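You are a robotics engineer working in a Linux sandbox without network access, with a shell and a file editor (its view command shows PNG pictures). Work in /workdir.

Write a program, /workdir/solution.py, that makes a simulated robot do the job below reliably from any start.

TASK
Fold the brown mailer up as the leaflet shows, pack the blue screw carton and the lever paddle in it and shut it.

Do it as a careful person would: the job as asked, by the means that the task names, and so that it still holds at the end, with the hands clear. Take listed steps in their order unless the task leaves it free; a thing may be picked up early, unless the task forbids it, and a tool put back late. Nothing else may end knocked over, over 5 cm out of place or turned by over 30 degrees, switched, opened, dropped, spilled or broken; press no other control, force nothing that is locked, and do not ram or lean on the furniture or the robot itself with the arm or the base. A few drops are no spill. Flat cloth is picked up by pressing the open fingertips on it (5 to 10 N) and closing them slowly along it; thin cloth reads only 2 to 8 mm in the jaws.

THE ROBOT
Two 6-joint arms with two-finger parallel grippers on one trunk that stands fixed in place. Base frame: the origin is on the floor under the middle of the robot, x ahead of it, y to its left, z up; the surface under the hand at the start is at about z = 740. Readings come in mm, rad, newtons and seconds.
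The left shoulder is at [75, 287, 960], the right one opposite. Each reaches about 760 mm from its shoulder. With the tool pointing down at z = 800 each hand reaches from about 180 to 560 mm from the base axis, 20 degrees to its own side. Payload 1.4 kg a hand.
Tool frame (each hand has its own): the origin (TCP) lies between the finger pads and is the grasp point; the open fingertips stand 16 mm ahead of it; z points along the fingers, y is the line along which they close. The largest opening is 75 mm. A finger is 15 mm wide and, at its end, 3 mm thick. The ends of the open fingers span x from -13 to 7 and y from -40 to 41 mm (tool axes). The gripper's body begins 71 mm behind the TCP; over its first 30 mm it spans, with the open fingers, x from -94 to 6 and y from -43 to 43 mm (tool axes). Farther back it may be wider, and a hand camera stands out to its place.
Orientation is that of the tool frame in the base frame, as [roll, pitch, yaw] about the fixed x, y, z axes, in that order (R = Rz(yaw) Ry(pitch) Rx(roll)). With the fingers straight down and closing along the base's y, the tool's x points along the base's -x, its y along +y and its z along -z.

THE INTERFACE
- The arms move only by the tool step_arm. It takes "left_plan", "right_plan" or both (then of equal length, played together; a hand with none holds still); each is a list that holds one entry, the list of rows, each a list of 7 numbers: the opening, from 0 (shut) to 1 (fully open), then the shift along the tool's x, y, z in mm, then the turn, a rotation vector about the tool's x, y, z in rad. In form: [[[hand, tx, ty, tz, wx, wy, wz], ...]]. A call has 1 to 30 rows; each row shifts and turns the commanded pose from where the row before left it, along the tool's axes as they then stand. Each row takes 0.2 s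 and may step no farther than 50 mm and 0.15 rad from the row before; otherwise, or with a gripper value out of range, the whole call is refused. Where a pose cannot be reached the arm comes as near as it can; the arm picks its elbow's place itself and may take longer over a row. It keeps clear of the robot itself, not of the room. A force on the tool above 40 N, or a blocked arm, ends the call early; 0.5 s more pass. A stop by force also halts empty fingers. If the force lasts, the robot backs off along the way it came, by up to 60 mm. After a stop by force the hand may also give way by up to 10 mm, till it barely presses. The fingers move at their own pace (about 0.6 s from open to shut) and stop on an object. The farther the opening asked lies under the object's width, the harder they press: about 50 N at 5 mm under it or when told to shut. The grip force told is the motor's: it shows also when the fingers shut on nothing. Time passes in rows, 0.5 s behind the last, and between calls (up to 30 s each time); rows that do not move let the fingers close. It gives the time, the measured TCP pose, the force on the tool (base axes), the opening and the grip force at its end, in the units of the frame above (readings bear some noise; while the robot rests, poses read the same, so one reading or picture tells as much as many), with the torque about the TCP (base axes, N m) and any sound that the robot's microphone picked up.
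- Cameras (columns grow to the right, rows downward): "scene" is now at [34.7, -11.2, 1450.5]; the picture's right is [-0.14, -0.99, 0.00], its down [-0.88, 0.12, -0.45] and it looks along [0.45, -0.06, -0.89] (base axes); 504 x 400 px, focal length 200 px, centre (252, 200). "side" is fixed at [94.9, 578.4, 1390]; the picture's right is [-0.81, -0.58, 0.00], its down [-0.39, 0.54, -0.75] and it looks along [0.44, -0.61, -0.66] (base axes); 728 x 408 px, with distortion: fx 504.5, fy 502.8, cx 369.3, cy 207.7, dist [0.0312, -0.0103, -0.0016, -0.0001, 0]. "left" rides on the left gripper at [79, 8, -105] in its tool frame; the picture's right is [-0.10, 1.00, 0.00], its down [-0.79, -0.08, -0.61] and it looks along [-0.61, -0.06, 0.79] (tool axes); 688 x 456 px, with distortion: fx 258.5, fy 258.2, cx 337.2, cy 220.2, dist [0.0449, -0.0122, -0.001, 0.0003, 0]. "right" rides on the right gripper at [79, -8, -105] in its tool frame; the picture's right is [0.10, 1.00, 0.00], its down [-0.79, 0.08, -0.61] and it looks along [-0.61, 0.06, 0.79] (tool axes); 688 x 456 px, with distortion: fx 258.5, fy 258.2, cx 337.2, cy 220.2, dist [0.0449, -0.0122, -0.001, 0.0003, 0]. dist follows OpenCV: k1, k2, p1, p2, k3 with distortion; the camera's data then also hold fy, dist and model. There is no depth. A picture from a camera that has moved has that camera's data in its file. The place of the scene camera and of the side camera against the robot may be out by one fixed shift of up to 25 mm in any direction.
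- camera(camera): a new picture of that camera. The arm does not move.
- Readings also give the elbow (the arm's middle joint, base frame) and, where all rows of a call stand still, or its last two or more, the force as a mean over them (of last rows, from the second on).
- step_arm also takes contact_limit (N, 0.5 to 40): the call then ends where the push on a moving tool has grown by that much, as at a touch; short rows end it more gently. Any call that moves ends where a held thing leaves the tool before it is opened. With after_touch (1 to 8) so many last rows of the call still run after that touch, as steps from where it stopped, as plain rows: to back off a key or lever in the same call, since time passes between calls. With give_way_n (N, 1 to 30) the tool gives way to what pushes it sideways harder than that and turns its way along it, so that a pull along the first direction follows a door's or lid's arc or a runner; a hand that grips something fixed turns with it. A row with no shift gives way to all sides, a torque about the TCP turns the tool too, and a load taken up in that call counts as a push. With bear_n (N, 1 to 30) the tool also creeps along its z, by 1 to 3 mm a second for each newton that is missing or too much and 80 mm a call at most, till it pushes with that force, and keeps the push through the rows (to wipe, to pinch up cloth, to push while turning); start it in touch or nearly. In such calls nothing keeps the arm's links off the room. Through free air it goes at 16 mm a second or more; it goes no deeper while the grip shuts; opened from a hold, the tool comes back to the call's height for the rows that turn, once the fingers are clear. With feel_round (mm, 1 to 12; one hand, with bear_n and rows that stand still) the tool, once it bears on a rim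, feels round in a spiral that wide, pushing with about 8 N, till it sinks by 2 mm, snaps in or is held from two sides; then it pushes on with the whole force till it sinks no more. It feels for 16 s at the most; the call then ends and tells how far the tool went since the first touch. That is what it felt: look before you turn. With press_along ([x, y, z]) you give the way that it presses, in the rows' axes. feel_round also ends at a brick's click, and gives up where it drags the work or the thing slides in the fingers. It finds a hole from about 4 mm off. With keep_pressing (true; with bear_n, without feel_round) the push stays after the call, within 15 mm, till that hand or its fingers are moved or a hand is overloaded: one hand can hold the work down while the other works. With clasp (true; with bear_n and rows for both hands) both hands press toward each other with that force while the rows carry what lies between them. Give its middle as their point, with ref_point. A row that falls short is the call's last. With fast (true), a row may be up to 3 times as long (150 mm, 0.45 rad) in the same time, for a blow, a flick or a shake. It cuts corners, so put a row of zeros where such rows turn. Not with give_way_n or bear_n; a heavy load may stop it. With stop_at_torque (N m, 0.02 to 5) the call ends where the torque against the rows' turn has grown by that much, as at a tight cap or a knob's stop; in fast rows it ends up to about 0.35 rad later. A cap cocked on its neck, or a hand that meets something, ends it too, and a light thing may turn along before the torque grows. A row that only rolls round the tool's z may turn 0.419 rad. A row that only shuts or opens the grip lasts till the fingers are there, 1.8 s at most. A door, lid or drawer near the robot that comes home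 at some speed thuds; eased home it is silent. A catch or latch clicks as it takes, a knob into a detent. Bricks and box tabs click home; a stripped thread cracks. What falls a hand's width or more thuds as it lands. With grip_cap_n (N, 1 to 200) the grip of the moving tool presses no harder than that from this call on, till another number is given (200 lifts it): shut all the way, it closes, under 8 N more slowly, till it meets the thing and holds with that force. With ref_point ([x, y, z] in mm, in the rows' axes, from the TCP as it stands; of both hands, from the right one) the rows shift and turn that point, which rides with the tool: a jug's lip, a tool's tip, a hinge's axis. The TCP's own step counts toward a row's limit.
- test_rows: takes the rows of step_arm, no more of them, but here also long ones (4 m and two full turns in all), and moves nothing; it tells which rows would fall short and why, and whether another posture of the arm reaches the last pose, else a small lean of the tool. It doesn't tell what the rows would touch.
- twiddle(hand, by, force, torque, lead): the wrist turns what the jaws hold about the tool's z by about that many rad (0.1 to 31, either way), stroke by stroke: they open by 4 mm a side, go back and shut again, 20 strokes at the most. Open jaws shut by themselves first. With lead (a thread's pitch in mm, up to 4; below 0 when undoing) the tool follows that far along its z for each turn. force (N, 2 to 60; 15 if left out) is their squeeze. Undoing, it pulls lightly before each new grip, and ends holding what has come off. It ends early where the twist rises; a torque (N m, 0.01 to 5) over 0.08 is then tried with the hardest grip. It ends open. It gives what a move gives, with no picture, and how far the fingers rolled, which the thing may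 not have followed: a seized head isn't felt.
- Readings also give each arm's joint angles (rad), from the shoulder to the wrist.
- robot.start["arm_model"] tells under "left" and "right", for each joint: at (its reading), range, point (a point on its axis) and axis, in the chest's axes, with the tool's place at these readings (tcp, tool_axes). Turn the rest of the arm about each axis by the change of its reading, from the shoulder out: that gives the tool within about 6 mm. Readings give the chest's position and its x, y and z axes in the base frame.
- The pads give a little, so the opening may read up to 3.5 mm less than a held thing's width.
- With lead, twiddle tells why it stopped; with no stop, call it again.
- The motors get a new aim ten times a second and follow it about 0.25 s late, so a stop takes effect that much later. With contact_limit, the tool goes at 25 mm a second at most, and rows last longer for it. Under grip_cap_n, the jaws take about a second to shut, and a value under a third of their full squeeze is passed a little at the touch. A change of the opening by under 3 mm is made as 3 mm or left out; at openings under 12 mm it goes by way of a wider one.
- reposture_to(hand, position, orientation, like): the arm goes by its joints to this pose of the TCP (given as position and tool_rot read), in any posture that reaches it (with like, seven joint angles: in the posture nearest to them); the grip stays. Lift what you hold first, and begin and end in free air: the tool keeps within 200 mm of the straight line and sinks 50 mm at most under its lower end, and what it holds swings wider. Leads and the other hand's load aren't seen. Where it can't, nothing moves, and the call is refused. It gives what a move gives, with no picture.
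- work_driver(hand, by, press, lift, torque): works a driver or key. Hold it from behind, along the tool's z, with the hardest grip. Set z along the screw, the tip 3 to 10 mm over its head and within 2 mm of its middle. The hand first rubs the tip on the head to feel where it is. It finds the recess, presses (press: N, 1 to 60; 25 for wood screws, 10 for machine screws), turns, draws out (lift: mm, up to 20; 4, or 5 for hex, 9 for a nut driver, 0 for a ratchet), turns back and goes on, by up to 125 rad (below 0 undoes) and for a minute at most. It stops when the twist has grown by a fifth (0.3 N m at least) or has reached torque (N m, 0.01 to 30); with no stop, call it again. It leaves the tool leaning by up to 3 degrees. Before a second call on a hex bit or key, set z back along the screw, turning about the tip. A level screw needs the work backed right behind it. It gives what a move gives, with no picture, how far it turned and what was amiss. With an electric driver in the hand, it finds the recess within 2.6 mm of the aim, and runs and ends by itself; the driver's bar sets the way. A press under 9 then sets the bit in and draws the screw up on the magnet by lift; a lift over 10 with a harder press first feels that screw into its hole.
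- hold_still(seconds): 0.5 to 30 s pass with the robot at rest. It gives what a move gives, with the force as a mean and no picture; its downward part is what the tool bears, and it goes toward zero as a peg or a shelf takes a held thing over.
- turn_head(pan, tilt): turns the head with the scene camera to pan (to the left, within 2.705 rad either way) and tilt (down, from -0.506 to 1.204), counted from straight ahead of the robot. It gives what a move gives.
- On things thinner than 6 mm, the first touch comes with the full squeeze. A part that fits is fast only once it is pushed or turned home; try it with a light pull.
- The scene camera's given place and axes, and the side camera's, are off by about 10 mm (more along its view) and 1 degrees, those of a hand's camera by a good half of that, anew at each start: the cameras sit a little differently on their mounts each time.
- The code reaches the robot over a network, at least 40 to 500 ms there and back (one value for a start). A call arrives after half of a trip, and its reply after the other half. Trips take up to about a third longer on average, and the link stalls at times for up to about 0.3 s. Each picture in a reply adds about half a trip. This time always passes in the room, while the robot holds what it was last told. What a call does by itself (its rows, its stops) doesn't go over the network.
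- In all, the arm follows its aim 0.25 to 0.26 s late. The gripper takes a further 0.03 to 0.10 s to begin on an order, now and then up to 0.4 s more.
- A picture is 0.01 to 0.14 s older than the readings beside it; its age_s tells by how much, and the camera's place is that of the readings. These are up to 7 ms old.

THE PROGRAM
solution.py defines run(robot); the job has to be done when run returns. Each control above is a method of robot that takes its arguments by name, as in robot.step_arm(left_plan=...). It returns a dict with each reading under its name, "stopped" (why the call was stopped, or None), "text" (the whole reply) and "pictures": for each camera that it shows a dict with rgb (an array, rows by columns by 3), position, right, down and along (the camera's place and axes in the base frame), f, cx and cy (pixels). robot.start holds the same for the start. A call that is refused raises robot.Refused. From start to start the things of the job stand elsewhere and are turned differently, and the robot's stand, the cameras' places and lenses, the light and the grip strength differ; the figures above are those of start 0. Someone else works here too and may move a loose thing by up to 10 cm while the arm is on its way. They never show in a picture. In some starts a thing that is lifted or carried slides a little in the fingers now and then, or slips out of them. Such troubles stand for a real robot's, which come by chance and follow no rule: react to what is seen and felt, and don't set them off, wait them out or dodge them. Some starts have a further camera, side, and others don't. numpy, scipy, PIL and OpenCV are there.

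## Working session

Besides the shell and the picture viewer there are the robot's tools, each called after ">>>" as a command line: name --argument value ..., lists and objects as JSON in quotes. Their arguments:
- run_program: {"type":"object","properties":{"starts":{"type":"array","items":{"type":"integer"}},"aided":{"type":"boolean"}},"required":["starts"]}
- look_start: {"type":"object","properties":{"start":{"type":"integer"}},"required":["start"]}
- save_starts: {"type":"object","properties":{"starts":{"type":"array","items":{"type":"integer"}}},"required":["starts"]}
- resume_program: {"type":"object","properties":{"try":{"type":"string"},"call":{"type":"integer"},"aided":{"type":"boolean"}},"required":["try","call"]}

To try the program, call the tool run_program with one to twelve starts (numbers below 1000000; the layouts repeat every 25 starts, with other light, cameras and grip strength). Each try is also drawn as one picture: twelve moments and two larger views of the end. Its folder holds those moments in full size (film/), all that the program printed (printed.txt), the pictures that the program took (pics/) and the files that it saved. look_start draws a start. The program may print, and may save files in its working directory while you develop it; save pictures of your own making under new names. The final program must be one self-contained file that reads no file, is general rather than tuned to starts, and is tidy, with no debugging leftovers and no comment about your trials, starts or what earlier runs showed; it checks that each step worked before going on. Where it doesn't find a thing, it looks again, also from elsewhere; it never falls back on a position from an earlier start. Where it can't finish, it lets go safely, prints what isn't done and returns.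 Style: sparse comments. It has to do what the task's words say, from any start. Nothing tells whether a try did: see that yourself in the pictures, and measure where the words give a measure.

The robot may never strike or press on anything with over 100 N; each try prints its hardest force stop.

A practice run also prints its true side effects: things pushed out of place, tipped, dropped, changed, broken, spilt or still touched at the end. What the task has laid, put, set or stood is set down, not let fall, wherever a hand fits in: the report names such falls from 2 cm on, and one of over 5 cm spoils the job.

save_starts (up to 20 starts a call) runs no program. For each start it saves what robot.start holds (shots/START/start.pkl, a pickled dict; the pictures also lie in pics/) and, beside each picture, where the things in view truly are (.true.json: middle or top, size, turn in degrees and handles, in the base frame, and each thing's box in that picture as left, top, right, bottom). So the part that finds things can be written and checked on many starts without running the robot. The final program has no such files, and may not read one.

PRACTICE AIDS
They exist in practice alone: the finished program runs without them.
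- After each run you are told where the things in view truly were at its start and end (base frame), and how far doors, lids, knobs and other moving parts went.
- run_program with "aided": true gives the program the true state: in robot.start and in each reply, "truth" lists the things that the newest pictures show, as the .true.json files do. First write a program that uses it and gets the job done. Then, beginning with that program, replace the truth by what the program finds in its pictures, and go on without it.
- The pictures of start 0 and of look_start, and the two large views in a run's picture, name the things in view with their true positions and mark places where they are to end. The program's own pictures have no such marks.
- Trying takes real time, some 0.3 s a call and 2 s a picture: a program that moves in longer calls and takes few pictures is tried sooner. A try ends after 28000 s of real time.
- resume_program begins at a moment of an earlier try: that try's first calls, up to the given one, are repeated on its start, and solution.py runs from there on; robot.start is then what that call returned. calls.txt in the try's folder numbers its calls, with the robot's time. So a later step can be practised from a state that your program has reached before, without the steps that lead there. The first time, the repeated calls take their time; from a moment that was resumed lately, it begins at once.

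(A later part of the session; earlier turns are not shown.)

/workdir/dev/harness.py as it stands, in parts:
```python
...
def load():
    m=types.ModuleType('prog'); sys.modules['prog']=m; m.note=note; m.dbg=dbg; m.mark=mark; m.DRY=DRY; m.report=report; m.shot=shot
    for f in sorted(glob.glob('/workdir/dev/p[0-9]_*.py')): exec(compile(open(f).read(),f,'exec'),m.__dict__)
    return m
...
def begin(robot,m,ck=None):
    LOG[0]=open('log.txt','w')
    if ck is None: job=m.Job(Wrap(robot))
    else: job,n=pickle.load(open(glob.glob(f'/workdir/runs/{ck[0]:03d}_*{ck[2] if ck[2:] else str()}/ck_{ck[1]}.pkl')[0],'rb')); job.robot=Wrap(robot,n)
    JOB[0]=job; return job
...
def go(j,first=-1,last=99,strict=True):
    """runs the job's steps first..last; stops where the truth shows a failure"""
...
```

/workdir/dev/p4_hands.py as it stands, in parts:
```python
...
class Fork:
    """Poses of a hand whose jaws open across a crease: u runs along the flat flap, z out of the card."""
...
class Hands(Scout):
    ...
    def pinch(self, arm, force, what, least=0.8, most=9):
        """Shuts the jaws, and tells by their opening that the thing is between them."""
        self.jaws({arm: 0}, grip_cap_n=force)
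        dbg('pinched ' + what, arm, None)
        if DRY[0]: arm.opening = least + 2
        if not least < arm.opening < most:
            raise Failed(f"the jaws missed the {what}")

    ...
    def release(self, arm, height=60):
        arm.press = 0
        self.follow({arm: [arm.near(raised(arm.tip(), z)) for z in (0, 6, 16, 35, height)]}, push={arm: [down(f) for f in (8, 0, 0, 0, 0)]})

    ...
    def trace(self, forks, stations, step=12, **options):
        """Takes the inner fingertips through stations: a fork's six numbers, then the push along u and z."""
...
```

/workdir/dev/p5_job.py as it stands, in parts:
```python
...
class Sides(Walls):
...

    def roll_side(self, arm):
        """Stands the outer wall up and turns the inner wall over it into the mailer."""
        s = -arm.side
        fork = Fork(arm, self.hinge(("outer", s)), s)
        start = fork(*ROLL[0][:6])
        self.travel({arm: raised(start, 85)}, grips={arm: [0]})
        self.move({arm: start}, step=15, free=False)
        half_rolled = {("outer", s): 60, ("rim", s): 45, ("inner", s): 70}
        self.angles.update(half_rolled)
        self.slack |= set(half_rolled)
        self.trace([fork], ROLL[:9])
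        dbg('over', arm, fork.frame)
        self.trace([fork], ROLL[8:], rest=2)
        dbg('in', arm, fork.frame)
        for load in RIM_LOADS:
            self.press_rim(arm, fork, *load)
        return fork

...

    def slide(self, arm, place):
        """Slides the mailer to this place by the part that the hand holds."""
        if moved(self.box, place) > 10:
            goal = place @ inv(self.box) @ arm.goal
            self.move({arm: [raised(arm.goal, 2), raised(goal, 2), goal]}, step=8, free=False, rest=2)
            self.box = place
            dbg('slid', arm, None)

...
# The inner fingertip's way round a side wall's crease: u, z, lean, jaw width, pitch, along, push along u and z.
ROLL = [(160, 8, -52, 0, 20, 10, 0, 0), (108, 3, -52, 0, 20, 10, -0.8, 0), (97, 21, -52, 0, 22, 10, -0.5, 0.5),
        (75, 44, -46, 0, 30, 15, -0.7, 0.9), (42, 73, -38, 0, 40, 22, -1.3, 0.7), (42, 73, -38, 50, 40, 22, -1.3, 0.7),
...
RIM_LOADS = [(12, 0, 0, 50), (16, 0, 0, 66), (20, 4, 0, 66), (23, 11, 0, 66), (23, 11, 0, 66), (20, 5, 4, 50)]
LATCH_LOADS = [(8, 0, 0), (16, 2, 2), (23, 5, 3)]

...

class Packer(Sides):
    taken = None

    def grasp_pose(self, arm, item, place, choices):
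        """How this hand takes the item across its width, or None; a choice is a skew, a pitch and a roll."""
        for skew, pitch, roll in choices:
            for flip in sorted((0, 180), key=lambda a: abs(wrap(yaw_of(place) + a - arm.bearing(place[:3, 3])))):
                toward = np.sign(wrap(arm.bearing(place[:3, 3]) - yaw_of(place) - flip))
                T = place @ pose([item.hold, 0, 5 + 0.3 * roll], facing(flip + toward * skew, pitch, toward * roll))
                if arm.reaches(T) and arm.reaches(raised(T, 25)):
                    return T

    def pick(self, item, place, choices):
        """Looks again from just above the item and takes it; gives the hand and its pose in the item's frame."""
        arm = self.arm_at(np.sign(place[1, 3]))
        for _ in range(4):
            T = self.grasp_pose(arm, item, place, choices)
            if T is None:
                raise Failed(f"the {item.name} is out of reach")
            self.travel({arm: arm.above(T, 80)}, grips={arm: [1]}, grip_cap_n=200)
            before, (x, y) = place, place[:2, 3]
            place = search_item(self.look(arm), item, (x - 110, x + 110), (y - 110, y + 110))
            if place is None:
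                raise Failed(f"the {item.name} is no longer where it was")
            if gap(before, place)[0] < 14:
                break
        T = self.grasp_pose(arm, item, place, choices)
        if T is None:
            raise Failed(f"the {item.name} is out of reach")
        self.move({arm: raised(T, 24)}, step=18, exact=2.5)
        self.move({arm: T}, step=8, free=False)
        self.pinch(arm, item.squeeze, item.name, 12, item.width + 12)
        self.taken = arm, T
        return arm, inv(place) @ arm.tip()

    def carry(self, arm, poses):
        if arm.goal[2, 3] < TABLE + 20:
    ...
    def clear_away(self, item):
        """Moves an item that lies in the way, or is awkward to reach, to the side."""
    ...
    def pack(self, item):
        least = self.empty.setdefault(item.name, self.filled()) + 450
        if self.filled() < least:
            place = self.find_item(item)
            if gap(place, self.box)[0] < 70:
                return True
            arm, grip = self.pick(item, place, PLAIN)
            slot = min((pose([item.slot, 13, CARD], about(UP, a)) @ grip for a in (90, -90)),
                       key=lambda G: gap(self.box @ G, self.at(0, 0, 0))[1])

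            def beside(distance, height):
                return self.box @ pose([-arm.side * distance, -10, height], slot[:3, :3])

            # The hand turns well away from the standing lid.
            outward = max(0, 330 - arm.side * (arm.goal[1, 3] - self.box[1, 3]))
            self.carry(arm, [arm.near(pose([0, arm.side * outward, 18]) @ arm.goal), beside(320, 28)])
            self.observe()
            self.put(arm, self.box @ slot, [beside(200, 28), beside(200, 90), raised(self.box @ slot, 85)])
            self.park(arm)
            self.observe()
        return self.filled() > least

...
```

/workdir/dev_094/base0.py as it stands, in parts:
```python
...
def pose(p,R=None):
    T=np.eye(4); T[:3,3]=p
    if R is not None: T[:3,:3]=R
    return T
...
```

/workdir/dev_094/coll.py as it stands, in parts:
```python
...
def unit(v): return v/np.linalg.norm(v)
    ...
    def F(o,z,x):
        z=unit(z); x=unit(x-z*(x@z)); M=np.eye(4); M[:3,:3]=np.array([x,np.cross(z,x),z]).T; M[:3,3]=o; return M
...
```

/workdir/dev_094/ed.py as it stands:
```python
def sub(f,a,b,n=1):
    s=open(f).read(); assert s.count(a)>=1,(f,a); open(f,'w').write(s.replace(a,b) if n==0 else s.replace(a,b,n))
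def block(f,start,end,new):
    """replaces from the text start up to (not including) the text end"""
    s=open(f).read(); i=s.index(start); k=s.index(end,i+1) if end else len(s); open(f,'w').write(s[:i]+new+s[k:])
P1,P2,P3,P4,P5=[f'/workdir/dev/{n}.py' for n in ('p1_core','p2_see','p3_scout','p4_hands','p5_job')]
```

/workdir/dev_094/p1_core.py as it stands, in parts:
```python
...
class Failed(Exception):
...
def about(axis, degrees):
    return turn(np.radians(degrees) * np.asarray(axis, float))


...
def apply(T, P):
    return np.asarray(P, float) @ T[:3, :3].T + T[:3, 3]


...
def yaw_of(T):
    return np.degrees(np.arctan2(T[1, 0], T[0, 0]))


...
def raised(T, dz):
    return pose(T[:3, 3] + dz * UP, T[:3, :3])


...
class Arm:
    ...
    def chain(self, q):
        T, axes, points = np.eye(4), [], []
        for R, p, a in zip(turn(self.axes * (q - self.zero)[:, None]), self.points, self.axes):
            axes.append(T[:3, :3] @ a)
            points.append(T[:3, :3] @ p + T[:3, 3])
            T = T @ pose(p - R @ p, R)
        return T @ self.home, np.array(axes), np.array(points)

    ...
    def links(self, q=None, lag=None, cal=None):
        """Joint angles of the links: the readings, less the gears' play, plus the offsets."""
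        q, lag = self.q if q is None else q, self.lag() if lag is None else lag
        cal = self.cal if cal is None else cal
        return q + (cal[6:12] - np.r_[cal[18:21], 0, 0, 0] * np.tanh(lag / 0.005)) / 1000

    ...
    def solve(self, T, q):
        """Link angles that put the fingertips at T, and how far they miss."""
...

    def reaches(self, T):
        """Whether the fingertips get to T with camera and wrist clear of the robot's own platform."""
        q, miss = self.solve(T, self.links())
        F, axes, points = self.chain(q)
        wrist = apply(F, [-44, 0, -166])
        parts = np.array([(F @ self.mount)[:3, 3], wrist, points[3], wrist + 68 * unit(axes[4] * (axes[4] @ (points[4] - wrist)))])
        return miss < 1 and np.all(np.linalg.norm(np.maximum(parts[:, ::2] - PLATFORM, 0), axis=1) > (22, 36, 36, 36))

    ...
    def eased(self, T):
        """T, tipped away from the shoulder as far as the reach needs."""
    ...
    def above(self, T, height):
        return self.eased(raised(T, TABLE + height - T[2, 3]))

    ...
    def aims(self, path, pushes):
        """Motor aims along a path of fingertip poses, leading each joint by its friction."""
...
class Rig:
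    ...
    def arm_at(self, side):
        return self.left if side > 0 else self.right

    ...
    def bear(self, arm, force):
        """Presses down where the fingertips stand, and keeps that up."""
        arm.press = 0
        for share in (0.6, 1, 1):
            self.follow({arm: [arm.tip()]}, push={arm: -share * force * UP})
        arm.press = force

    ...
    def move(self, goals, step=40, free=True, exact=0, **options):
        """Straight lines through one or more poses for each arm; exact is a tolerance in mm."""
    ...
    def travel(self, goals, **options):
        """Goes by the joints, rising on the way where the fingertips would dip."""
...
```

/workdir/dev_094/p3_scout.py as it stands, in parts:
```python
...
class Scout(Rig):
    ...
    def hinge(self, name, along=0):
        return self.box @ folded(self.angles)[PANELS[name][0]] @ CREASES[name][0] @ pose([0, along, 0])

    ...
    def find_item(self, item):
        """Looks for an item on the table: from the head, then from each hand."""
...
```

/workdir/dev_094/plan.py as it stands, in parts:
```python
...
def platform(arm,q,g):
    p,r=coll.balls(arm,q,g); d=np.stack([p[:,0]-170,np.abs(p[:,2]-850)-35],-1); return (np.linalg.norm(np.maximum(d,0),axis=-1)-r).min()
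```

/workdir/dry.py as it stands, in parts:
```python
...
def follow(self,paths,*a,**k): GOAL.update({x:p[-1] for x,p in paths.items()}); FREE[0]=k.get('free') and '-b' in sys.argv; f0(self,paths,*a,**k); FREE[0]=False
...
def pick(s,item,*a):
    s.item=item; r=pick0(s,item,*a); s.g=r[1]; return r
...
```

>>> resume_program --try "097_start10" --call 285 --aided true

```text
start 10: the program ran to its end; ended at 622 s after 59 calls; force stops 3, the hardest at 40 N; side effects: spares left back ear is still touched; spares right inner is still touched; picture: runs/098_start10/film.png
truly, at the start (base frame, mm): brown mailer middle [544.0, -71.0, 741.0], turned 136.0 degrees; blue screw carton middle [516.0, 201.0, 750.0], turned 173.0 degrees; brown mailer inside top [541.0, -74.0, 743.0], turned 136.0 degrees; lever paddle middle [454.0, -538.0, 748.0], turned -157.0 degrees; brown mailer tuck flap middle [363.0, -258.0, 741.0], turned to -0.0 degrees (shut 90.0, open 0.0); brown mailer left lid wing middle [497.0, -272.0, 741.0], turned to 0.0 degrees (shut 90.0, open 0.0)
truly, at the end (base frame, mm): brown mailer middle [383.0, -11.0, 742.0], turned -84.0 degrees; blue screw carton middle [398.0, 399.0, 750.0], turned 179.0 degrees; brown mailer inside top [387.0, -11.0, 743.0], turned -84.0 degrees; lever paddle middle [454.0, -538.0, 748.0], turned -157.0 degrees; brown mailer left back ear middle [403.0, 84.0, 772.0], turned to 85.2 degrees (shut 90.0, open 0.0); brown mailer right inner wall middle [397.0, -138.0, 838.0], turned to 20.9 degrees (shut 90.0, open 0.0); brown mailer right wall top middle [397.0, -135.0, 803.0], turned to 4.3 degrees (shut 90.0, open 0.0); brown mailer left front ear middle [341.0, 76.0, 773.0], turned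 to 86.0 degrees (shut 90.0, open 0.0); brown mailer left outer wall middle [369.0, 114.0, 742.0], turned to 0.0 degrees (shut 90.0, open 0.0); brown mailer right outer wall middle [395.0, -119.0, 771.0], turned to 62.5 degrees (shut 90.0, open 0.0); brown mailer right lid wing middle [463.0, -109.0, 860.0], turned to 0.0 degrees (shut 90.0, open 0.0); brown mailer right back ear middle [423.0, -98.0, 772.0], turned to 88.6 degrees (shut 90.0, open 0.0); brown mailer left wall top middle [365.0, 150.0, 742.0], turned to 0.0 degrees (shut 90.0, open 0.0); brown mailer right front ear middle [361.0, -106.0, 773.0], turned to 86.8 degrees (shut 90.0, open 0.0); brown mailer left lid wing middle [439.0, 102.0, 860.0], turned to -0.2 degrees (shut 90.0, open 0.0); brown mailer back wall middle [438.0, -5.0, 774.0], turned to 92.4 degrees (shut 90.0, open 0.0)
truly, parts that move: brown mailer tuck flap turns from 90 (shut) to 0 (open) degrees: -0 at the start, -0 to 62.1 on the way, 21.3 at the end; brown mailer left lid wing turns from 90 (shut) to 0 (open) degrees: 0 at the start, -0.2 to 1.9 on the way, -0.2 at the end; brown mailer lid turns from 90 (shut) to 0 (open) degrees: -0 at the start, -38.8 to 13.6 on the way, -17.9 at the end; brown mailer right lid wing turns from 90 (shut) to 0 (open) degrees: 0 at the start, 0 to 0 on the way, 0 at the end; brown mailer left back ear turns from 90 (shut) to 0 (open) degrees: 0 at the start, -18.4 to 169.5 on the way, 85.2 at the end; brown mailer back wall turns from 90 (shut) to 0 (open) degrees: -0 at the start, -0 to 143.3 on the way, 92.4 at the end; brown mailer right wall top turns from 90 (shut) to 0 (open) degrees: 0 at the start, -0.2 to 13.4 on the way, 4.3 at the end; brown mailer right inner wall turns from 90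 (shut) to 0 (open) degrees: 0 at the start, 0 to 39.9 on the way, 20.9 at the end
```

```bash
cd /workdir; cut -c1-160 runs/098_start10/log.txt | head -32; python - <<'E'
import cv2
a=cv2.imread('runs/098_start10/sheet0.jpg'); print(a.shape)
import glob
f=sorted(glob.glob('runs/098_start10/pics/*side.png')); print(f)
E
```

```text
#294 obs err [0.5 0.3] -0.2 moved [-0.1  0.3] -0.0 share 85  | back=63 front=88 Lbe=88 Lfe=86 lid=-17 Rbe=83 Rfe=84 tuck flap=21
lift 14 25
squeeze -2.5 68.8
#303 stroke | box -0 -0 0 | Rinner=26 Rwall top=6 | tip 27 3 19 off -4 3 0 F -10 4 -26 o68 g9
squeeze -2.5 66.7
#306 stroke | box -0 -0 0 | Rinner=40 | tip 27 3 20 off -2 3 0 F -12 6 -27 o64 g8
#309 obs err [0.6 0.3] -0.2 moved [ 0.2 -0. ] 0.0 share 86 Rinner:15/14 | Rinner=14
#313 pinched ear | box -1 -1 0 | Lbe=90 | tip -91 41 40 off -1 -2 -3 F 2 3 -4 o2 g18
#314 righted | box 2 -9 3 | back=92 Lbe=86 | tip -93 12 31 off -3 -12 1 F -5 -6 -4 o2 g16
#319 obs err [0.6 0.5] -0.3 moved [ 2.7 -8.9] 2.9 share 77 back:93/92 | 
#322 pinched ear | box -1 -0 0 | Rfe=90 | tip 89 -28 40 off -1 2 4 F 2 2 -7 o2 g16
#323 righted | box -0 2 1 | front=92 | tip 90 -23 36 off 0 0 7 F -4 14 -7 o2 g14
#326 obs err [ 0.8 -0.1] -0.4 moved [0.4 1.5] 0.8 share 61  | Rfe=84
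== roll call 326 t 607.1
#330 start | box -1 0 0 |  | tip 160 12 11 off -0 2 3 F 3 8 -6 o0 g0
#332 st [134.    5.5] | box -1 0 0 |  | tip 131 7 4 off -3 -3 -1 F -4 -3 7 o0 g0
#334 st [108.   3.] | box -1 0 0 | Rinner=23 | tip 110 9 2 off 2 -1 -1 F -9 -7 7 o0 g0
#336 st [97. 21.] | box -1 0 0 | Rinner=33 Router=3 Rwall top=10 | tip 98 10 21 off 1 0 -0 F -8 -8 8 o0 g0
#338 st [86.  32.5] | box -1 0 0 | Rinner=37 Router=7 Rwall top=13 | tip 88 12 31 off 2 -1 -1 F -9 -9 8 o0 g0
#340 st [75. 44.] | box -1 0 0 | Router=15 | tip 82 14 41 off 7 -1 -3 F -10 -9 8 o0 g0
#342 st [58.5 58.5] | box -1 1 0 | Rbe=88 Rinner=22 Router=44 Rwall top=5 | tip 60 23 62 off 1 5 4 F -5 -10 7 o0 g0
#344 st [42. 73.] | box -1 1 0 | Rfe=87 Rinner=21 Router=63 | tip 38 23 77 off -4 1 4 F -3 -11 8 o0 g0
Traceback (most recent call last):
  File "/workdir/dev/harness.py", line 71, in run
    try: f(robot)
         ~^^^^^^^
  File "solution.py", line 20, in run
    j=begin(robot,m,(97,285,10)); j.close_right()
                                  ~~~~~~~~~~~~~^^
  File "/workdir/dev/p5_job.py", line 395, in close_right
    fork = self.roll_side(arm)
  File "solution.py", line 16, in roll_side
(1520, 1680, 3)
[]
```

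```bash
cd /workdir; sed -n 42,52p runs/097_start15/calls.txt; cat dev/coll.py | head -50; cat > /tmp/a.py <<'E'
import sys; sys.path.insert(0,'/workdir/dev')
from harness import *
m=load(); globals().update({k:v for k,v in m.__dict__.items() if k[0]!='_'})
j,n=pickle.load(open('/workdir/runs/097_start15/ck_59.pkl','rb'))
P=j.places[CARTON.name]; arm=j.left
print(P[:3,3],yaw_of(P),j.edge)
for c in PLAIN+SLANTED:
    T=j.grasp_pose(arm,CARTON,P,[c])
    if T is None: print(c,None); continue
    out=[]
    for h in (0,24):
        q,miss=arm.solve(raised(T,h),arm.links()); F,axes,points=arm.chain(q); wrist=apply(F,[-44,0,-166])
        parts=np.array([(F@arm.mount)[:3,3],wrist,points[3],wrist+68*unit(axes[4]*(axes[4]@(points[4]-wrist)))])
        out.append(np.round(parts).astype(int).tolist())
    print(c,out[0],np.round(q,2))
E
python /tmp/a.py
```

```text
42 68.4 s camera
43 72.1 s camera
44 73.7 s step_arm
45 73.8 s camera
46 76.1 s step_arm
47 76.2 s camera
48 77.6 s step_arm
49 78.4 s reposture_to
50 79.2 s step_arm
51 80.0 s reposture_to
52 80.9 s step_arm
"""dev only: rough sphere model of the arms"""
import numpy as np
S=np.array([[3,1.5,1.5,11,5,1],[3,-4,3,-4,8,1],[3,-8,5,-22,12,1],[3,-28,5,-25,9,1],[3,-5,12,-50,13,1],[3,-45,10,-48,15,1],[3,-80,12,-52,14,1],
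 [3,-10,26,-85,17,0],[3,-78,26,-85,17,0],[3,-44,22,-85,20,0],[3,-44,0,-115,28,0],[3,-44,0,-145,28,0],[3,84,0,-112,15,0],[3,45,0,-114,8,0],[3,15,0,-114,8,0],
 [2,5,0,-1,34,0],[1,70,3,9,31,0],[1,67,0,-31,31,0],[0,1,19,6,34,0],[0,0,10,-61,24,0],[0,0,0,-131,24,0],[0,0,16,-235,42,0]],float)
LK=S[:,0].astype(int)
def unit(v): return v/np.linalg.norm(v)
def frames(a,q):
    T,ax,pt=a.chain(q); c=T[:3,:3]@[-44,0,-166]+T[:3,3]; x=ax[4]*np.sign(ax[4]@(pt[4]-c))
    def F(o,z,x):
        z=unit(z); x=unit(x-z*(x@z)); M=np.eye(4); M[:3,:3]=np.array([x,np.cross(z,x),z]).T; M[:3,3]=o; return M
    u=np.cross(x,ax[3])
    return np.array([F(pt[3],pt[3]-pt[2],np.cross(ax[3],pt[3]-pt[2])),F(c,u*np.sign(u@(c-pt[3])),x),F(c,T[:3,2],x),T])
def balls(a,q,g):
    F=frames(a,q)[LK]; out=[]
    for s in (1,-1):
        p=S[:,1:4]*[1,s,1]+s*g*37.5*S[:,5:6]*[0,1,0]; out.append(np.einsum('sij,sj->si',F[:,:3,:3],p)+F[:,:3,3])
    return np.concatenate(out),np.r_[S[:,4],S[:,4]]
def clear(L,qL,gL,R,qR,gR):
    (a,r),(b,_)=balls(L,qL,gL),balls(R,qR,gR)
    p=np.r_[a,b]; d=np.stack([p[:,0]-170,np.abs(p[:,2]-850)-35],-1)
    return (np.linalg.norm(a[:,None]-b[None],axis=-1)-r[:,None]-r).min(),(np.linalg.norm(np.maximum(d,0),axis=-1)-np.r_[r,r]).min()
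_P={}
def panel_points(m):
    import cv2
    if not _P:
        for n,(_,_,_,poly) in m.PANELS.items():
            poly=np.array(poly,float); pts=[a+(b-a)*t for a,b in zip(poly,np.roll(poly,-1,0)) for t in np.linspace(0,1,2+int(np.linalg.norm(b-a)/5))]
            lo,hi=poly.min(0),poly.max(0)
            pts+=[(x,y) for x in np.arange(lo[0],hi[0],8) for y in np.arange(lo[1],hi[1],8) if cv2.pointPolygonTest(poly.astype(np.float32),(float(x),float(y)),False)>0]
            _P[n]=np.c_[np.array(pts),np.full(len(pts),1.5)]
    return _P
def to_box(m,arm,q,g,box,angles,rmin=11,skip=()):
    """least clearance of the hand's bigger spheres to the panels: (mm, panel, sphere index)"""
    b,r=balls(arm,q,g); b=m.apply(arm.footing(arm.cal),b); idx=np.nonzero(r>=rmin)[0]; best=(1e9,)
    for n,T in m.folded(angles).items():
        if n in skip or n[0] in skip: continue
        d=np.linalg.norm(m.apply(box@T,panel_points(m)[n])[:,None]-b[idx],axis=-1).min(0)-r[idx]-1.5
        if d.min()<best[0]: best=(round(float(d.min())),n,int(idx[d.argmin()]%len(S)))
    return best
def to_table(arm,q,g):
    b,r=balls(arm,q,g); return round(float((b[:,2]-r)[r>=8].min()-740))
[319. 343. 740.] 168.0 206.0
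(0, 30, 0) None
(0, 30, 6) None
(0, 30, 12) None
(0, 20, 0) [[200, 375, 837], [293, 349, 936], [270, 344, 1006], [356, 362, 957]] [-0.2  0.1  2.6  0.1  1.4 -0.4]
(0, 20, 6) [[199, 367, 839], [289, 330, 936], [263, 327, 1006], [352, 338, 960]] [-0.1  0.1  2.6  0.1  1.6 -0.3]
(0, 20, 12) [[197, 358, 840], [285, 311, 935], [257, 310, 1004], [348, 314, 961]] [-0.1  0.1  2.6  0.1  1.7 -0.3]
(0, 8, 12) [[216, 349, 862], [324, 303, 935], [310, 303, 1008], [391, 304, 947]] [-0.   0.2  2.4  0.3  1.7 -0.2]
(15, 32, 12) None
(0, 42, 12) None
(15, 42, 15) None
(30, 42, 15) None
(0, 0, 0) [[237, 368, 871], [357, 336, 931], [357, 336, 1005], [424, 344, 930]] [-0.1  0.4  2.2  0.6  1.6 -0.3]
(0, -15, 0) [[270, 361, 887], [401, 327, 913], [420, 328, 985], [467, 332, 895]] [-0.1  0.6  1.9  0.9  1.6 -0.3]
(0, -15, 12) [[264, 333, 889], [394, 293, 913], [411, 293, 985], [461, 292, 897]] [ 0.   0.6  2.   0.8  1.8 -0.1]
```

View /workdir/runs/097_start15/film.png

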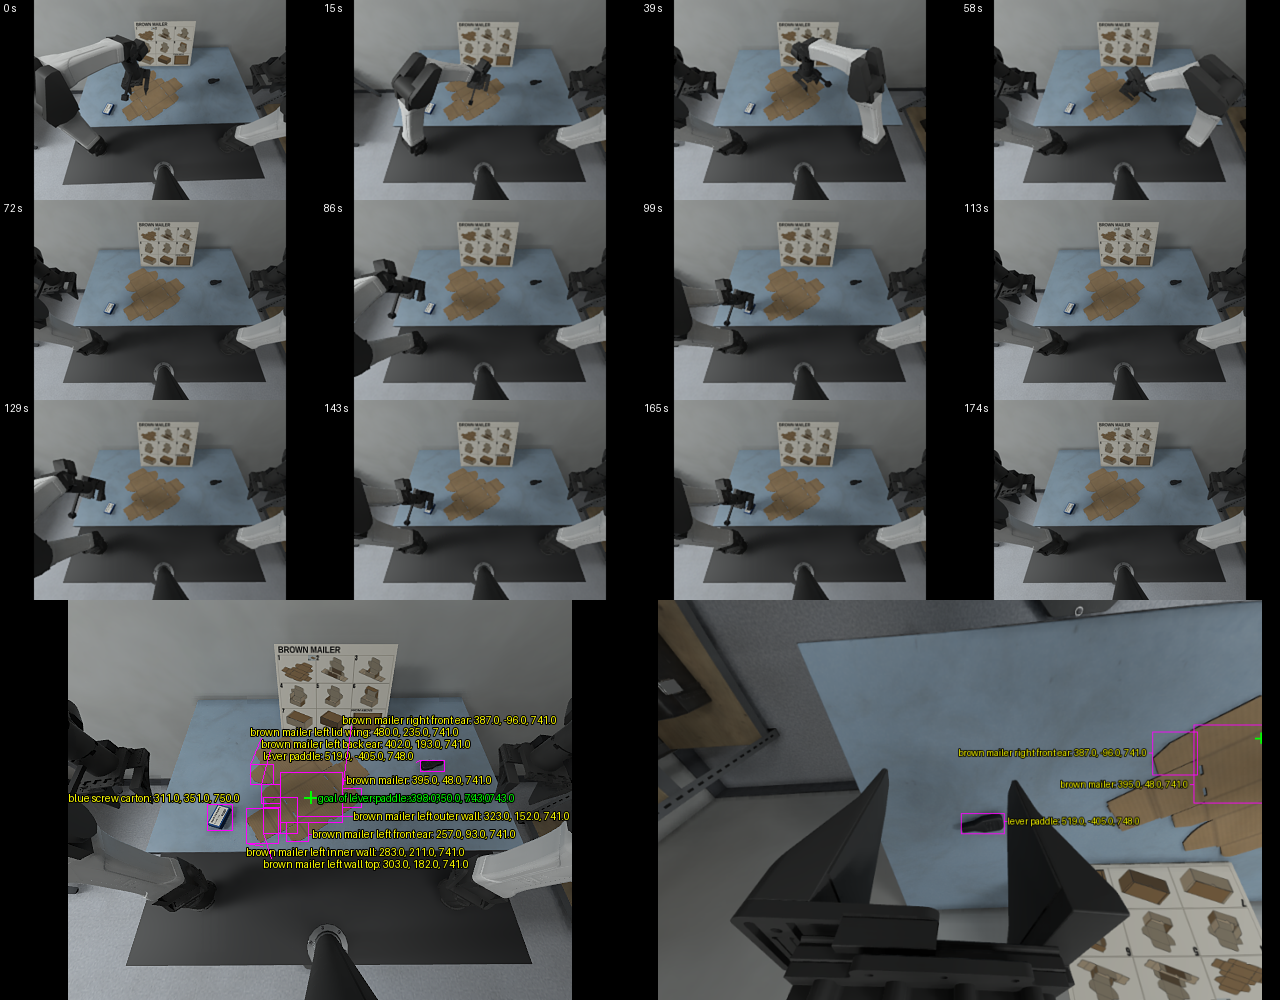

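```bash
cd /workdir; cat >> /tmp/a.py <<'E'
print(np.round(arm.cal,0))
T=j.grasp_pose(arm,CARTON,P,PLAIN)
for h in (75,60,42,24,0):
    G=arm.eased(raised(T,h))
    q=arm.solve(G,arm.links())[0]; r=q-arm.cal[6:12]/1000
    a=arm.aims([arm.above(T,80),G],np.zeros((2,3)))[-1]
    print(h,[(arm.chain(x)[0]@arm.mount)[:3,3] for x in (q,r,a)],np.round(a,2))
print(arm.range)
E
python /tmp/a.py | tail -14; grep -h "out of reach" runs/0[89]*/log.txt -H | grep -v 097_start15 | cut -c1-190 | head -20; cat dry.py | head -70
```

```text
(0, -15, 0) [[270, 361, 887], [401, 327, 913], [420, 328, 985], [467, 332, 895]] [-0.1  0.6  1.9  0.9  1.6 -0.3]
(0, -15, 12) [[264, 333, 889], [394, 293, 913], [411, 293, 985], [461, 292, 897]] [ 0.   0.6  2.   0.8  1.8 -0.1]
[  5.  -2.  -4.   2.  -4.  -7.   7.  -6. -12. -17. -23. -33.   5.  -1.  -2. -10. -22.  12.   2.  -0.  -1.]
75 [array([200.8, 375.7, 911.7]), array([191.8, 372.6, 911.3]), array([193.7, 368.5, 909. ])] [-0.2 -0.1  2.5  0.4  1.4 -0.3]
60 [array([200.7, 375.6, 896.7]), array([191.5, 372.5, 896.4]), array([191. , 367.9, 889.7])] [-0.2  0.   2.5  0.3  1.4 -0.3]
42 [array([200.6, 375.6, 878.7]), array([191.1, 372.4, 878.6]), array([190. , 367.7, 872.1])] [-0.2  0.1  2.6  0.2  1.4 -0.3]
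24 [array([200.6, 375.5, 860.7]), array([190.7, 372.3, 860.9]), array([189.2, 367.5, 854.7])] [-0.2  0.1  2.6  0.1  1.4 -0.3]
0 [array([200.5, 375.5, 836.7]), array([190.2, 372.2, 837.2]), array([188. , 367.2, 831.4])] [-0.2  0.2  2.6  0.   1.4 -0.3]
[[-2.6  3. ]
 [-1.5  2.1]
 [ 0.   3.1]
 [-1.5  1.5]
 [ 0.   3.1]
 [-2.1  2.1]]
runs/080_start10/log.txt:  [ 375 left hand out of reach, approached as far as the arm can : row 1 (row 1: the arm would meet the robot's body; short by 9.0 mm and 0.035 rad) ]
runs/080_start10/log.txt:  [ 377 right hand out of reach, approached as far as the arm can : row 1 (row 1: the arm would meet the robot's body; short by 14.0 mm and 0.035 rad) ]
runs/080_start10/log.txt:FAILED roll the left side right hand out of reach, approached as far as the arm can
runs/080_start10/log.txt:  [ 381 right hand out of reach, approached as far as the arm can : row 1 (row 1: the arm would meet the robot's body; short by 23.0 mm and 0.052 rad) ]
runs/080_start10/log.txt:prog.Failed: right hand out of reach, approached as far as the arm can
runs/080_start3/log.txt:  [ 333 left hand out of reach, approached as far as the arm can : row 1 (row 1: the arm would meet the other arm; short by 34.0 mm and 0.105 rad) ]
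runs/080_start3/log.txt:FAILED roll the right side left hand out of reach, approached as far as the arm can
runs/080_start3/log.txt:  [ 335 left hand out of reach, approached as far as the arm can : row 1 (row 1: the arm would meet the other arm; short by 13.0 mm and 0.035 rad) ]
runs/080_start3/log.txt:prog.Failed: left hand out of reach, approached as far as the arm can
runs/081_start3/log.txt:  [ 265 left hand out of reach, approached as far as the arm can : row 2 (row 2: the arm would meet the robot's body; short by 12.0 mm and 0.0 rad) ]
runs/081_start3/log.txt:left hand out of reach, approached as far as the arm can: row 2 (row 2: the arm would meet the robot's body; short by 12.0 mm and 0.0 rad)
runs/084_start3/log.txt:  [ 351 left hand out of reach, approached as far as the arm can : row 1 (row 1: the arm would meet the robot's body; short by 5.0 mm and 0.017 rad) ]
runs/084_start3/log.txt:  [ 353 right hand out of reach, approached as far as the arm can : row 1 (row 1: the arm would meet the robot's body; short by 14.0 mm and 0.052 rad) ]
runs/084_start3/log.txt:prog.Failed: right hand out of reach, approached as far as the arm can
runs/085_start3/log.txt:  [ 343 left hand out of reach, approached as far as the arm can : row 1 (row 1: the arm would meet the robot's body; short by 5.0 mm and 0.017 rad) ]
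runs/086_start5/log.txt:  [ 98 left hand out of reach, approached as far as the arm can : row 1 (row 1: the arm would meet the robot's body; short by 23.0 mm and 0.035 rad) ]
runs/086_start5/log.txt:  [ 155 left hand out of reach, approached as far as the arm can : row 1 (row 1: the arm would meet the robot's body; short by 21.0 mm and 0.052 rad) ]
runs/086_start5/log.txt:  [ 158 left hand out of reach, approached as far as the arm can : row 1 (row 1: the arm would meet the robot's body; short by 33.0 mm and 0.07 rad) ]
runs/086_start5/log.txt:  [ 160 left hand out of reach, approached as far as the arm can : row 4 (row 4: the arm would meet the robot's body; short by 20.0 mm and 0.035 rad) ]
runs/090_start17/log.txt:  [ 324 left hand out of reach, approached as far as the arm can : row 1 (row 1: the arm would meet the robot's body; short by 7.0 mm and 0.017 rad) ]
"""offline reach / clearance check of the whole job on the saved layouts"""
import sys,pickle,traceback; sys.path.insert(0,'/workdir/dev')
import numpy as np, harness, coll, glob, json
m=harness.load(); harness.DRY[0]=True
def truth(k):
    T={}
    for f in glob.glob(f'/workdir/shots/{k}/pics/*.true.json'):
        d=json.load(open(f)); d=d if isinstance(d,list) else d.get('things',d)
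        for t in d: T[t['name']]=t
    return T
EDGES={}
class Dry:
    Refused=Exception
    def __getattr__(s,k): return lambda **kw:{}
GOAL={}; ROWS=[0]; SEEN=set()
def send(self,aims,grips=None,**o):
    worst=[]; hits=[(99,)]
    for i in range(max(map(len,aims.values()))):
        for arm,q in aims.items():
            arm.aim=q[min(i,len(q)-1)]
            if grips and arm in grips: arm.grip=grips[arm][min(i,len(grips[arm])-1)]; arm.opening=75*arm.grip
        L,R=self.arms; worst.append(coll.clear(L,L.aim,L.grip,R,R.aim,R.grip))
        if FREE[0] and self.box is not None and self.slack:
            for arm in aims: hits.append(coll.to_box(m,arm,arm.aim,arm.grip,self.box,self.angles,rmin=0))
    w=np.min(worst,0); ROWS[0]+=len(worst)+4
    where=' '.join(f'{f.name}:{f.lineno}' for f in traceback.extract_stack() if ('p3' in f.filename or 'p4' in f.filename or 'p5' in f.filename) and f.name!='ensure')
    if w.min()<LIMIT and where not in SEEN: SEEN.add(where); print('  !! clearance arms/platform',w,where)
    h=min(hits,key=lambda h:h[0])
    if h[0]<BOXLIM and where+'b' not in SEEN: SEEN.add(where+'b'); print('  !! mailer',h,where)
    for arm,q in aims.items(): arm.q=arm.solve(GOAL.get(arm,arm.goal),q[-1])[0]-arm.cal[6:12]/1000
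LIMIT=0; FREE=[False]; BOXLIM=6
f0=m.Rig.follow
def follow(self,paths,*a,**k): GOAL.update({x:p[-1] for x,p in paths.items()}); FREE[0]=k.get('free') and '-b' in sys.argv; f0(self,paths,*a,**k); FREE[0]=False
m.Rig.follow=follow; m.Rig.send=send; m.Rig.take=lambda s,r:r; m.Rig.look=lambda s,a=None:None
def observe(self,loose=None,hands=()):
    for k in loose or ():
        if k[0]=='inner': self.angles[k]=16
        if k=='lid' and self.angles[k]==88: self.angles[k]=91
    if self.angles.get('front')==38: self.angles['front']=LIFTED[0]
    return 0
m.Scout.observe=observe; m.Scout.scene=lambda s:None
PLACE={}
m.Scout.find_item=lambda s,item:(s.park(),s.places.update(PLACE),PLACE[item.name])[2]
m.search_item=lambda p,item,x,y:PLACE[item.name]
pick0,put0=m.Packer.pick,m.Packer.put
def pick(s,item,*a):
    s.item=item; r=pick0(s,item,*a); s.g=r[1]; return r
def put(s,arm,T,over):
    item=s.item; put0(s,arm,T,over); P=T@m.inv(s.g); print('   put',item.name,PLACE[item.name][:2,3],'->',P[:2,3]) if VERB else 0; PLACE[item.name]=m.flat(*P[:2,3],m.yaw_of(P))
m.Packer.pick,m.Packer.put=pick,put
LIFTED=[60]; lift0=m.Hands.lift
def lift(s,arm,fork,length,tops):
    if length==64.9: LIFTED[0]=32; print('   front lift',arm.name,fork.way,fork.pitch,round(fork.force),tops)
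    return lift0(s,arm,fork,length,tops)
m.Hands.lift=lift
FILL=[0]
def filled(s): return 1000*sum(m.gap(P,s.box)[0]<70 for P in PLACE.values())
m.Packer.filled=filled
l0=m.Sides.press_rim
def press_rim(s,arm,fork,*a):
    s.clicks+=len(a)>4
m.Sides.press_rim=press_rim
def recover(s): raise SystemError
m.Job.recover=recover
VERB=True
if not VERB or '-q' in sys.argv: m.note=lambda *a:a[0]=='shove' and harness.note('  ',*a); VERB=False
for k in [int(a) for a in sys.argv[1:] if a.isdigit()] or range(25):
    S=pickle.load(open(f'/workdir/shots/{k}/start.pkl','rb')); T=truth(k); r=Dry(); r.start=S; j=m.Job(r); ROWS[0]=0; SEEN.clear(); GOAL.clear()
    for arm in j.arms: arm.q=np.array(S[arm.name+'_joint angles'])[m.JOINTS]; arm.aim=arm.q.copy(); arm.goal=arm.tip()
    b=T['brown mailer']; j.box=m.flat(*b['centre'][:2],b['yaw'])
```

```bash
cd /workdir; cp -r dev dev_098; cat dev/ed.py; cd dev; python - <<'E'
from ed import *
block(P5,'    def roll_side(self, arm):','    def slide(self, arm, place):','''    def lay_side(self, arm):
        """Presses the side flap's end down again where it stands too steep for a finger to lift the flap by it."""
        s = -arm.side
        outer, rim, inner = (self.angles.get((name, s), 0) for name in ("outer", "rim", "inner"))
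        if outer < 15 and rim + inner > 36:
            fork = Fork(arm, self.hinge(("outer", s)), s)
            start = fork(45, 48, 0, 0, 20)
            self.travel({arm: raised(start, 50)}, grips={arm: [0]})
            self.move({arm: [start, fork(98, 38, 0, 0, 20), fork(112, 16, 0, 0, 20), fork(114, 1, 0, 0, 20)]}, step=9, free=False)
            self.bear(arm, 8)
            self.release(arm, 85)

    def roll_side(self, arm):
        """Stands the outer wall up and turns the inner wall over it into the mailer."""
        s = -arm.side
        self.lay_side(arm)
        fork = Fork(arm, self.hinge(("outer", s)), s)
        start = fork(*SCOOP[0][:6])
        self.travel({arm: raised(start, 85)}, grips={arm: [0]})
        self.move({arm: start}, step=15, free=False)
        half_rolled = {("outer", s): 60, ("rim", s): 45, ("inner", s): 70}
        self.angles.update(half_rolled)
        self.slack |= set(half_rolled)
        self.trace([fork], SCOOP)
        dbg('over', arm, fork.frame)
        if apply(inv(fork.frame), arm.tip()[:3, 3])[0] > 2:
            raise Failed("the side flap does not bend over")
        self.trace([fork], SCOOP[-1:] + CURL, rest=2)
        dbg('in', arm, fork.frame)
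        for load in RIM_LOADS:
            self.press_rim(arm, fork, *load)
        return fork

    def press_rim(self, arm, fork, weight, inward, tips, roll=0, **options):
        """Bears on the side wall's rim with the rail behind the fingers, while the fingertips push or roll outward."""
        T, outward = arm.tip(), fork.frame[:3, 0]
        R = about(fork.frame[:3, 1], -roll) @ T[:3, :3]
        T = pose(apply(T, RAIL) - R @ RAIL - 2.5 * UP + 0.2 * (tips - inward) * outward, R)
        force = -weight * UP - inward * outward
        self.follow({arm: [T]}, push={arm: np.r_[force + tips * outward, np.cross(R @ RAIL, force)]}, rest=2, **options)
        dbg(f'press {weight} {inward} {tips} {roll} lean {self.lean_of(arm, fork):.0f}', arm, fork.frame)

    def lean_of(self, arm, fork):
        u, _, z = fork.frame[:3, :3].T @ arm.tip()[:3, 2]
        return np.degrees(np.arctan2(u, -z))

    def latch(self, arm, fork):
        """The jaws draw the tabs over their slots and slacken, and the rim is pressed down until the tabs click."""
        s, clicks = -arm.side, self.clicks
        for _ in range(5):
            u, _, z = apply(inv(fork.frame), arm.tip()[:3, 3])
            wide, lean = max(arm.opening, 26), self.lean_of(arm, fork)
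            self.trace([fork], [(u - wide / 2, z - wide / 2 * np.sin(np.radians(lean)), lean, wide, 49, 33, 0, -8),
                                (u - wide / 2, z + 5, 0, wide, 47, 33, 0, 0), (-10, z + 3, 0, 14, 46, 31, 0, 0)], step=6, grip_cap_n=200)
            self.pinch(arm, 200, "side wall", 4, 20)
            for load in LATCH_LOADS:
                if self.clicks == clicks:
                    self.press_rim(arm, fork, *load, grip_cap_n=2)
            if self.clicks > clicks:
                self.press_rim(arm, fork, *LATCH_LOADS[-1], grip_cap_n=2)
                fixed = {"back": 90, "front": 89, ("back ear", s): 90, ("front ear", s): 90, ("outer", s): 89.6, ("rim", s): 86, ("inner", s): 93}
                self.angles.update(fixed)
                self.slack -= set(fixed)
                return
        raise Failed("the tabs do not click home")

''')
block(P5,'ROLL = [','LATCH_LOADS = [','''SCOOP = [(160, 8, -52, 0, 20, 10, 0, 0), (108, 3, -52, 0, 20, 10, -0.8, 0), (86, 3, -52, 0, 20, 10, -1, 0), (77, 17, -52, 0, 22, 10, -0.5, 1.2),
         (65, 44, -46, 0, 30, 15, -0.8, 1.1), (42, 73, -38, 0, 40, 22, -1.3, 0.7), (42, 73, -38, 50, 40, 22, -1.3, 0.7),
         (2, 86, -32, 50, 46, 28, -2, 0), (-21, 85, -26, 50, 48, 30, -2, -1.2), (-36, 75, -22, 50, 48, 30, -1, -2.5)]
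CURL = [(-38, 55, -22, 50, 48, 31, 0, -3), (-39, 33, -22, 50, 49, 33, 0, -4)]
RAIL = np.array([4, 0, -87])
# Loads on the rim: down, inward, outward at the fingertips, and the hand's roll about the rail.
RIM_LOADS = [(12, 2, 0, 0), (18, 7, 0, 4), (20, 12, 0, 4), (20, 13, 0, 2), (20, 13, 0, 0)]
''')
sub(P1,'''    def reaches(self, T):
        """Whether the fingertips get to T with camera and wrist clear of the robot's own platform."""''','''    def reaches(self, T, berth=0):
        """Whether the fingertips get to T with camera and wrist clear of the robot's own platform."""''')
sub(P1,"axis=1) > (22, 36, 36, 36))","axis=1) - berth > (22, 36, 36, 36))")
sub(P5,"if arm.reaches(T) and arm.reaches(raised(T, 25)):","if arm.reaches(T, self.berth) and arm.reaches(raised(T, 25), self.berth):")
sub(P5,'''class Packer(Sides):
    taken = None
''','''class Packer(Sides):
    taken = None
    berth = 18  # mm of extra room between a grasping hand and the robot's platform
''')
sub(P5,'''        self.move({arm: raised(T, 24)}, step=18, exact=2.5)
        self.move({arm: T}, step=8, free=False)
''','''        try:
            self.move({arm: raised(T, 24)}, step=18, exact=2.5)
            self.move({arm: T}, step=8, free=False)
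        except Stopped as stop:
            self.berth += 10 * stop.short
            raise
''')
sub(P5,'''            arm, grip = self.pick(item, place, PLAIN)
''','''            if self.grasp_pose(self.arm_at(np.sign(place[1, 3])), item, place, PLAIN) is None:
                self.clear_away(item)
                place = self.find_item(item)
            arm, grip = self.pick(item, place, PLAIN)
''')
E
cd ..; python - <<'E'
s=open('dry.py').read()
s=s.replace('''def press_rim(s,arm,fork,*a):
    s.clicks+=len(a)>4''','''def press_rim(s,arm,fork,*a,**k):
    s.clicks+=len(k)''')
open('dry.py','w').write(s)
E
sed -n 70,100p dry.py; nproc; (python dry.py -q 0 1 2 3 4 5 6 7 > /tmp/d1 & python dry.py -q 8 9 10 11 12 13 14 15 > /tmp/d2 & python dry.py -q 16 17 18 19 20 21 22 23 24 > /tmp/d3; wait); cat /tmp/d[123] | cut -c1-190
```

```text
def sub(f,a,b,n=1):
    s=open(f).read(); assert s.count(a)>=1,(f,a); open(f,'w').write(s.replace(a,b) if n==0 else s.replace(a,b,n))
def block(f,start,end,new):
    """replaces from the text start up to (not including) the text end"""
    s=open(f).read(); i=s.index(start); k=s.index(end,i+1) if end else len(s); open(f,'w').write(s[:i]+new+s[k:])
P1,P2,P3,P4,P5=[f'/workdir/dev/{n}.py' for n in ('p1_core','p2_see','p3_scout','p4_hands','p5_job')]
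    b=T['brown mailer']; j.box=m.flat(*b['centre'][:2],b['yaw'])
    p=m.Picture(S['pictures']['scene']); p.place=m.flat(*b['centre'][:2],b['yaw'])@m.inv(m.fit_mailer([p],j.box,{}, {},20,[0],(40,25,15,8,4)).box)@p.place; j.edge,j.sides=m.table_edges(p)
    for item,n in ((m.CARTON,'blue screw carton'),(m.PADDLE,'lever paddle')): PLACE[item.name]=m.flat(*T[n]['centre'][:2],T[n]['yaw'])
    print('layout',k,'edge',j.edge,b['centre'][:2],m.wrap(b['yaw']+90))
    what='survey'; m.STATIONS=[] if '-s' in sys.argv else m.STATIONS
    try:
        j.park()
        for arm in j.arms:
            for dx,dy,*st in m.STATIONS: j.travel({arm:j.viewpoint(arm,m.apply(j.box,[0,50,0])+[dx,arm.side*dy,0],*st)})
            j.park(arm)
        for what,step,*a in j.steps()[2:10 if '-s' in sys.argv else 99]:
            for n in range(4):
                if step(*a): break
            else: print('  !! never done',what)
    except Exception as e:
        print('  !! Failed',what,repr(e),' '.join(f'{f.name}:{f.lineno}' for f in traceback.extract_tb(e.__traceback__)[1:]))
    if VERB: print('  robot s',ROWS[0]*.2)
2
layout 0 edge 242.0 [409.0, -14.0] 30.0
   front lift left 1 8 25 (32, 42, 40, 38)
layout 1 edge 239.0 [423.0, -30.0] 19.0
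   shove right [144.  86.   0.] [ 555.8 -151.4  740. ] [525.6 -20.8 740. ] [ 0.5  0.1 -0.9] -> [382.1  66. ] 28.0
   front lift left 1 0 25 (32, 42, 40, 38)
layout 2 edge 239.0 [396.0, -123.0] -14.0
   front lift right -1 8 25 (32, 42, 40, 38)
layout 3 edge 293.0 [449.0, -89.0] 11.0
   shove right [144.  86.   0.] [ 563.6 -227.7  740. ] [544.7 -54.8 740. ] [ 0.5  0.1 -0.9] -> [409.3  44.3] 23.0
   front lift left 1 8 25 (32, 42, 40, 38)
layout 4 edge 242.0 [449.0, -25.0] -43.0
   front lift right -1 8 25 (32, 42, 40, 38)
layout 5 edge 194.0 [333.0, 52.0] 26.0
  !! clearance arms/platform [188.5 -11.3] 
  !! clearance arms/platform [130.9  -7.3] park:36
   front lift left 1 0 25 (32, 42, 40, 38)
layout 6 edge 296.0 [440.0, 163.0] -129.0
   front lift left -1 0 25 (32, 42, 40, 38)
layout 7 edge 245.0 [423.0, -167.0] 65.0
   front lift right 1 8 25 (32, 42, 40, 38)
layout 8 edge 242.0 [426.0, -13.0] 11.0
   shove right [144.  86.   0.] [ 540.6 -151.7  740. ] [531.7 -38.  740. ] [ 0.3  0.1 -0.9] -> [404.5  71.3] 18.5
   front lift left 1 8 25 (32, 42, 40, 38)
layout 9 edge 188.0 [405.0, -69.0] -92.0
   front lift right -1 0 25 (32, 42, 40, 38)
layout 10 edge 293.0 [544.0, -71.0] -134.0
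   shove left [ 108. -121.    0.] [560.1 101.1 740. ] [395.3  52.9 740. ] [ 0.3 -0.1 -0.9] -> [468.5 -91.9] -104.9
   shove right [-144.   86.    0.] [ 599.1 -215.6  740. ] [ 525.8 -144.3  740. ] [ 0.5  0.1 -0.9] -> [393.9 -40.6] -97.3
   shove left [  50.  -124.4    0. ] [362. 103. 740.] [346.4  62.3 740. ] [ 0.  0. -1.] -> [387.9 -65.2] -93.9
   front lift right -1 0 25 (32, 42, 40, 38)
layout 11 edge 293.0 [441.0, 53.0] 36.0
   front lift left 1 8 25 (32, 42, 40, 38)
layout 12 edge 293.0 [435.0, 82.0] -13.0
   shove left [-144.   86.    0.] [554.3 216.6 740. ] [529.4  44.4 740. ] [ 0.3 -0.1 -0.9] -> [390.7 -49.8] -25.0
   front lift right -1 0 25 (32, 42, 40, 38)
layout 13 edge 197.0 [447.0, -45.0] -55.0
   front lift right -1 0 25 (32, 42, 40, 38)
layout 14 edge 239.0 [422.0, 19.0] -19.0
   front lift right -1 16 25 (32, 42, 40, 38)
layout 15 edge 194.0 [395.0, 48.0] 34.0
   front lift left 1 0 25 (32, 42, 40, 38)
layout 16 edge 239.0 [402.0, -59.0] 26.0
   front lift left 1 16 25 (32, 42, 40, 38)
layout 17 edge 194.0 [357.0, -41.0] 39.0
   front lift left 1 0 25 (32, 42, 40, 38)
layout 18 edge 293.0 [464.0, 69.0] 12.0
   shove left [-200.    55.5    0. ] [490.4 279.1 740. ] [325.9 228.5 740. ] [ 0.  0. -1.] -> [417.2  42.1] 41.6
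   front lift left 1 0 25 (32, 42, 40, 38)
layout 19 edge 191.0 [338.0, -75.0] 23.0
  !! clearance arms/platform [192.   -1.6] 
   front lift left 1 0 25 (32, 42, 40, 38)
  !! clearance arms/platform [218.7  -4.2] stand_front:89 lift:71 plant:84
  !! clearance arms/platform [240.4  -1.2] stand_front:89 lift:71 plant:85
  !! clearance arms/platform [258.1  -7.3] stand_front:89 lift:75 stroke:114 spread:105
layout 20 edge 194.0 [371.0, 19.0] -31.0
   front lift right -1 0 25 (32, 42, 40, 38)
layout 21 edge 335.0 [474.0, -111.0] -8.0
   shove right [200.   55.5   0. ] [ 515.  -318.7  740. ] [ 371.7 -266.8  740. ] [ 0.2 -0.  -1. ] -> [438.5 -70.3] -34.3
   front lift right -1 0 25 (32, 42, 40, 38)
layout 22 edge 287.0 [512.0, -150.0] -119.0
   shove right [-144.   86.    0.] [ 608.5 -301.8  740. ] [ 515.5 -156.6  740. ] [ 0.5 -0.  -0.9] -> [399.7 -35.2] -105.5
   front lift left -1 16 25 (32, 42, 40, 38)
layout 23 edge 293.0 [434.0, 96.0] -40.0
   shove left [-230.5    0.     0. ] [591.2 283.3 740. ] [586.3 112.  740. ] [ 0.5 -0.  -0.9] -> [394.8 -16.2] -56.2
   front lift right -1 0 25 (32, 42, 40, 38)
layout 24 edge 242.0 [446.0, -204.0] 54.0
   front lift right 1 16 25 (32, 42, 40, 38)
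```

```bash
cd /workdir; cat > res.sh <<'E'
#!/bin/bash
# res.sh RUN CALL START FIRST [LAST]
sed "s/j=begin(robot,m); go(j)/j=begin(robot,m,($1,$2,$3)); go(j,$4,${5:-99})/" full.py > solution.py
E
chmod +x res.sh; ./res.sh 97 285 10 10 11; cat > side.sh <<'E'
#!/bin/bash
for r in "$@"; do echo == $r; grep -E "^(#[0-9]+ (over|in|press [0-9]+ [0-9]+ [0-9]+ [0-9]+ lean|pinched side)|FAILED|  \[ [0-9]+ (heard|STOPPED stopped in row [0-9]+ \(\w+ hand\): the force))" runs/$r/log.txt | sed 's/wall top/rim/g; s/| box -\?[01] -\?[01] -\?[01] |//; s/ 200 / /' | cut -c1-135 | head -${N:-60}; done
E
chmod +x side.sh
```

```text
(no output)
```

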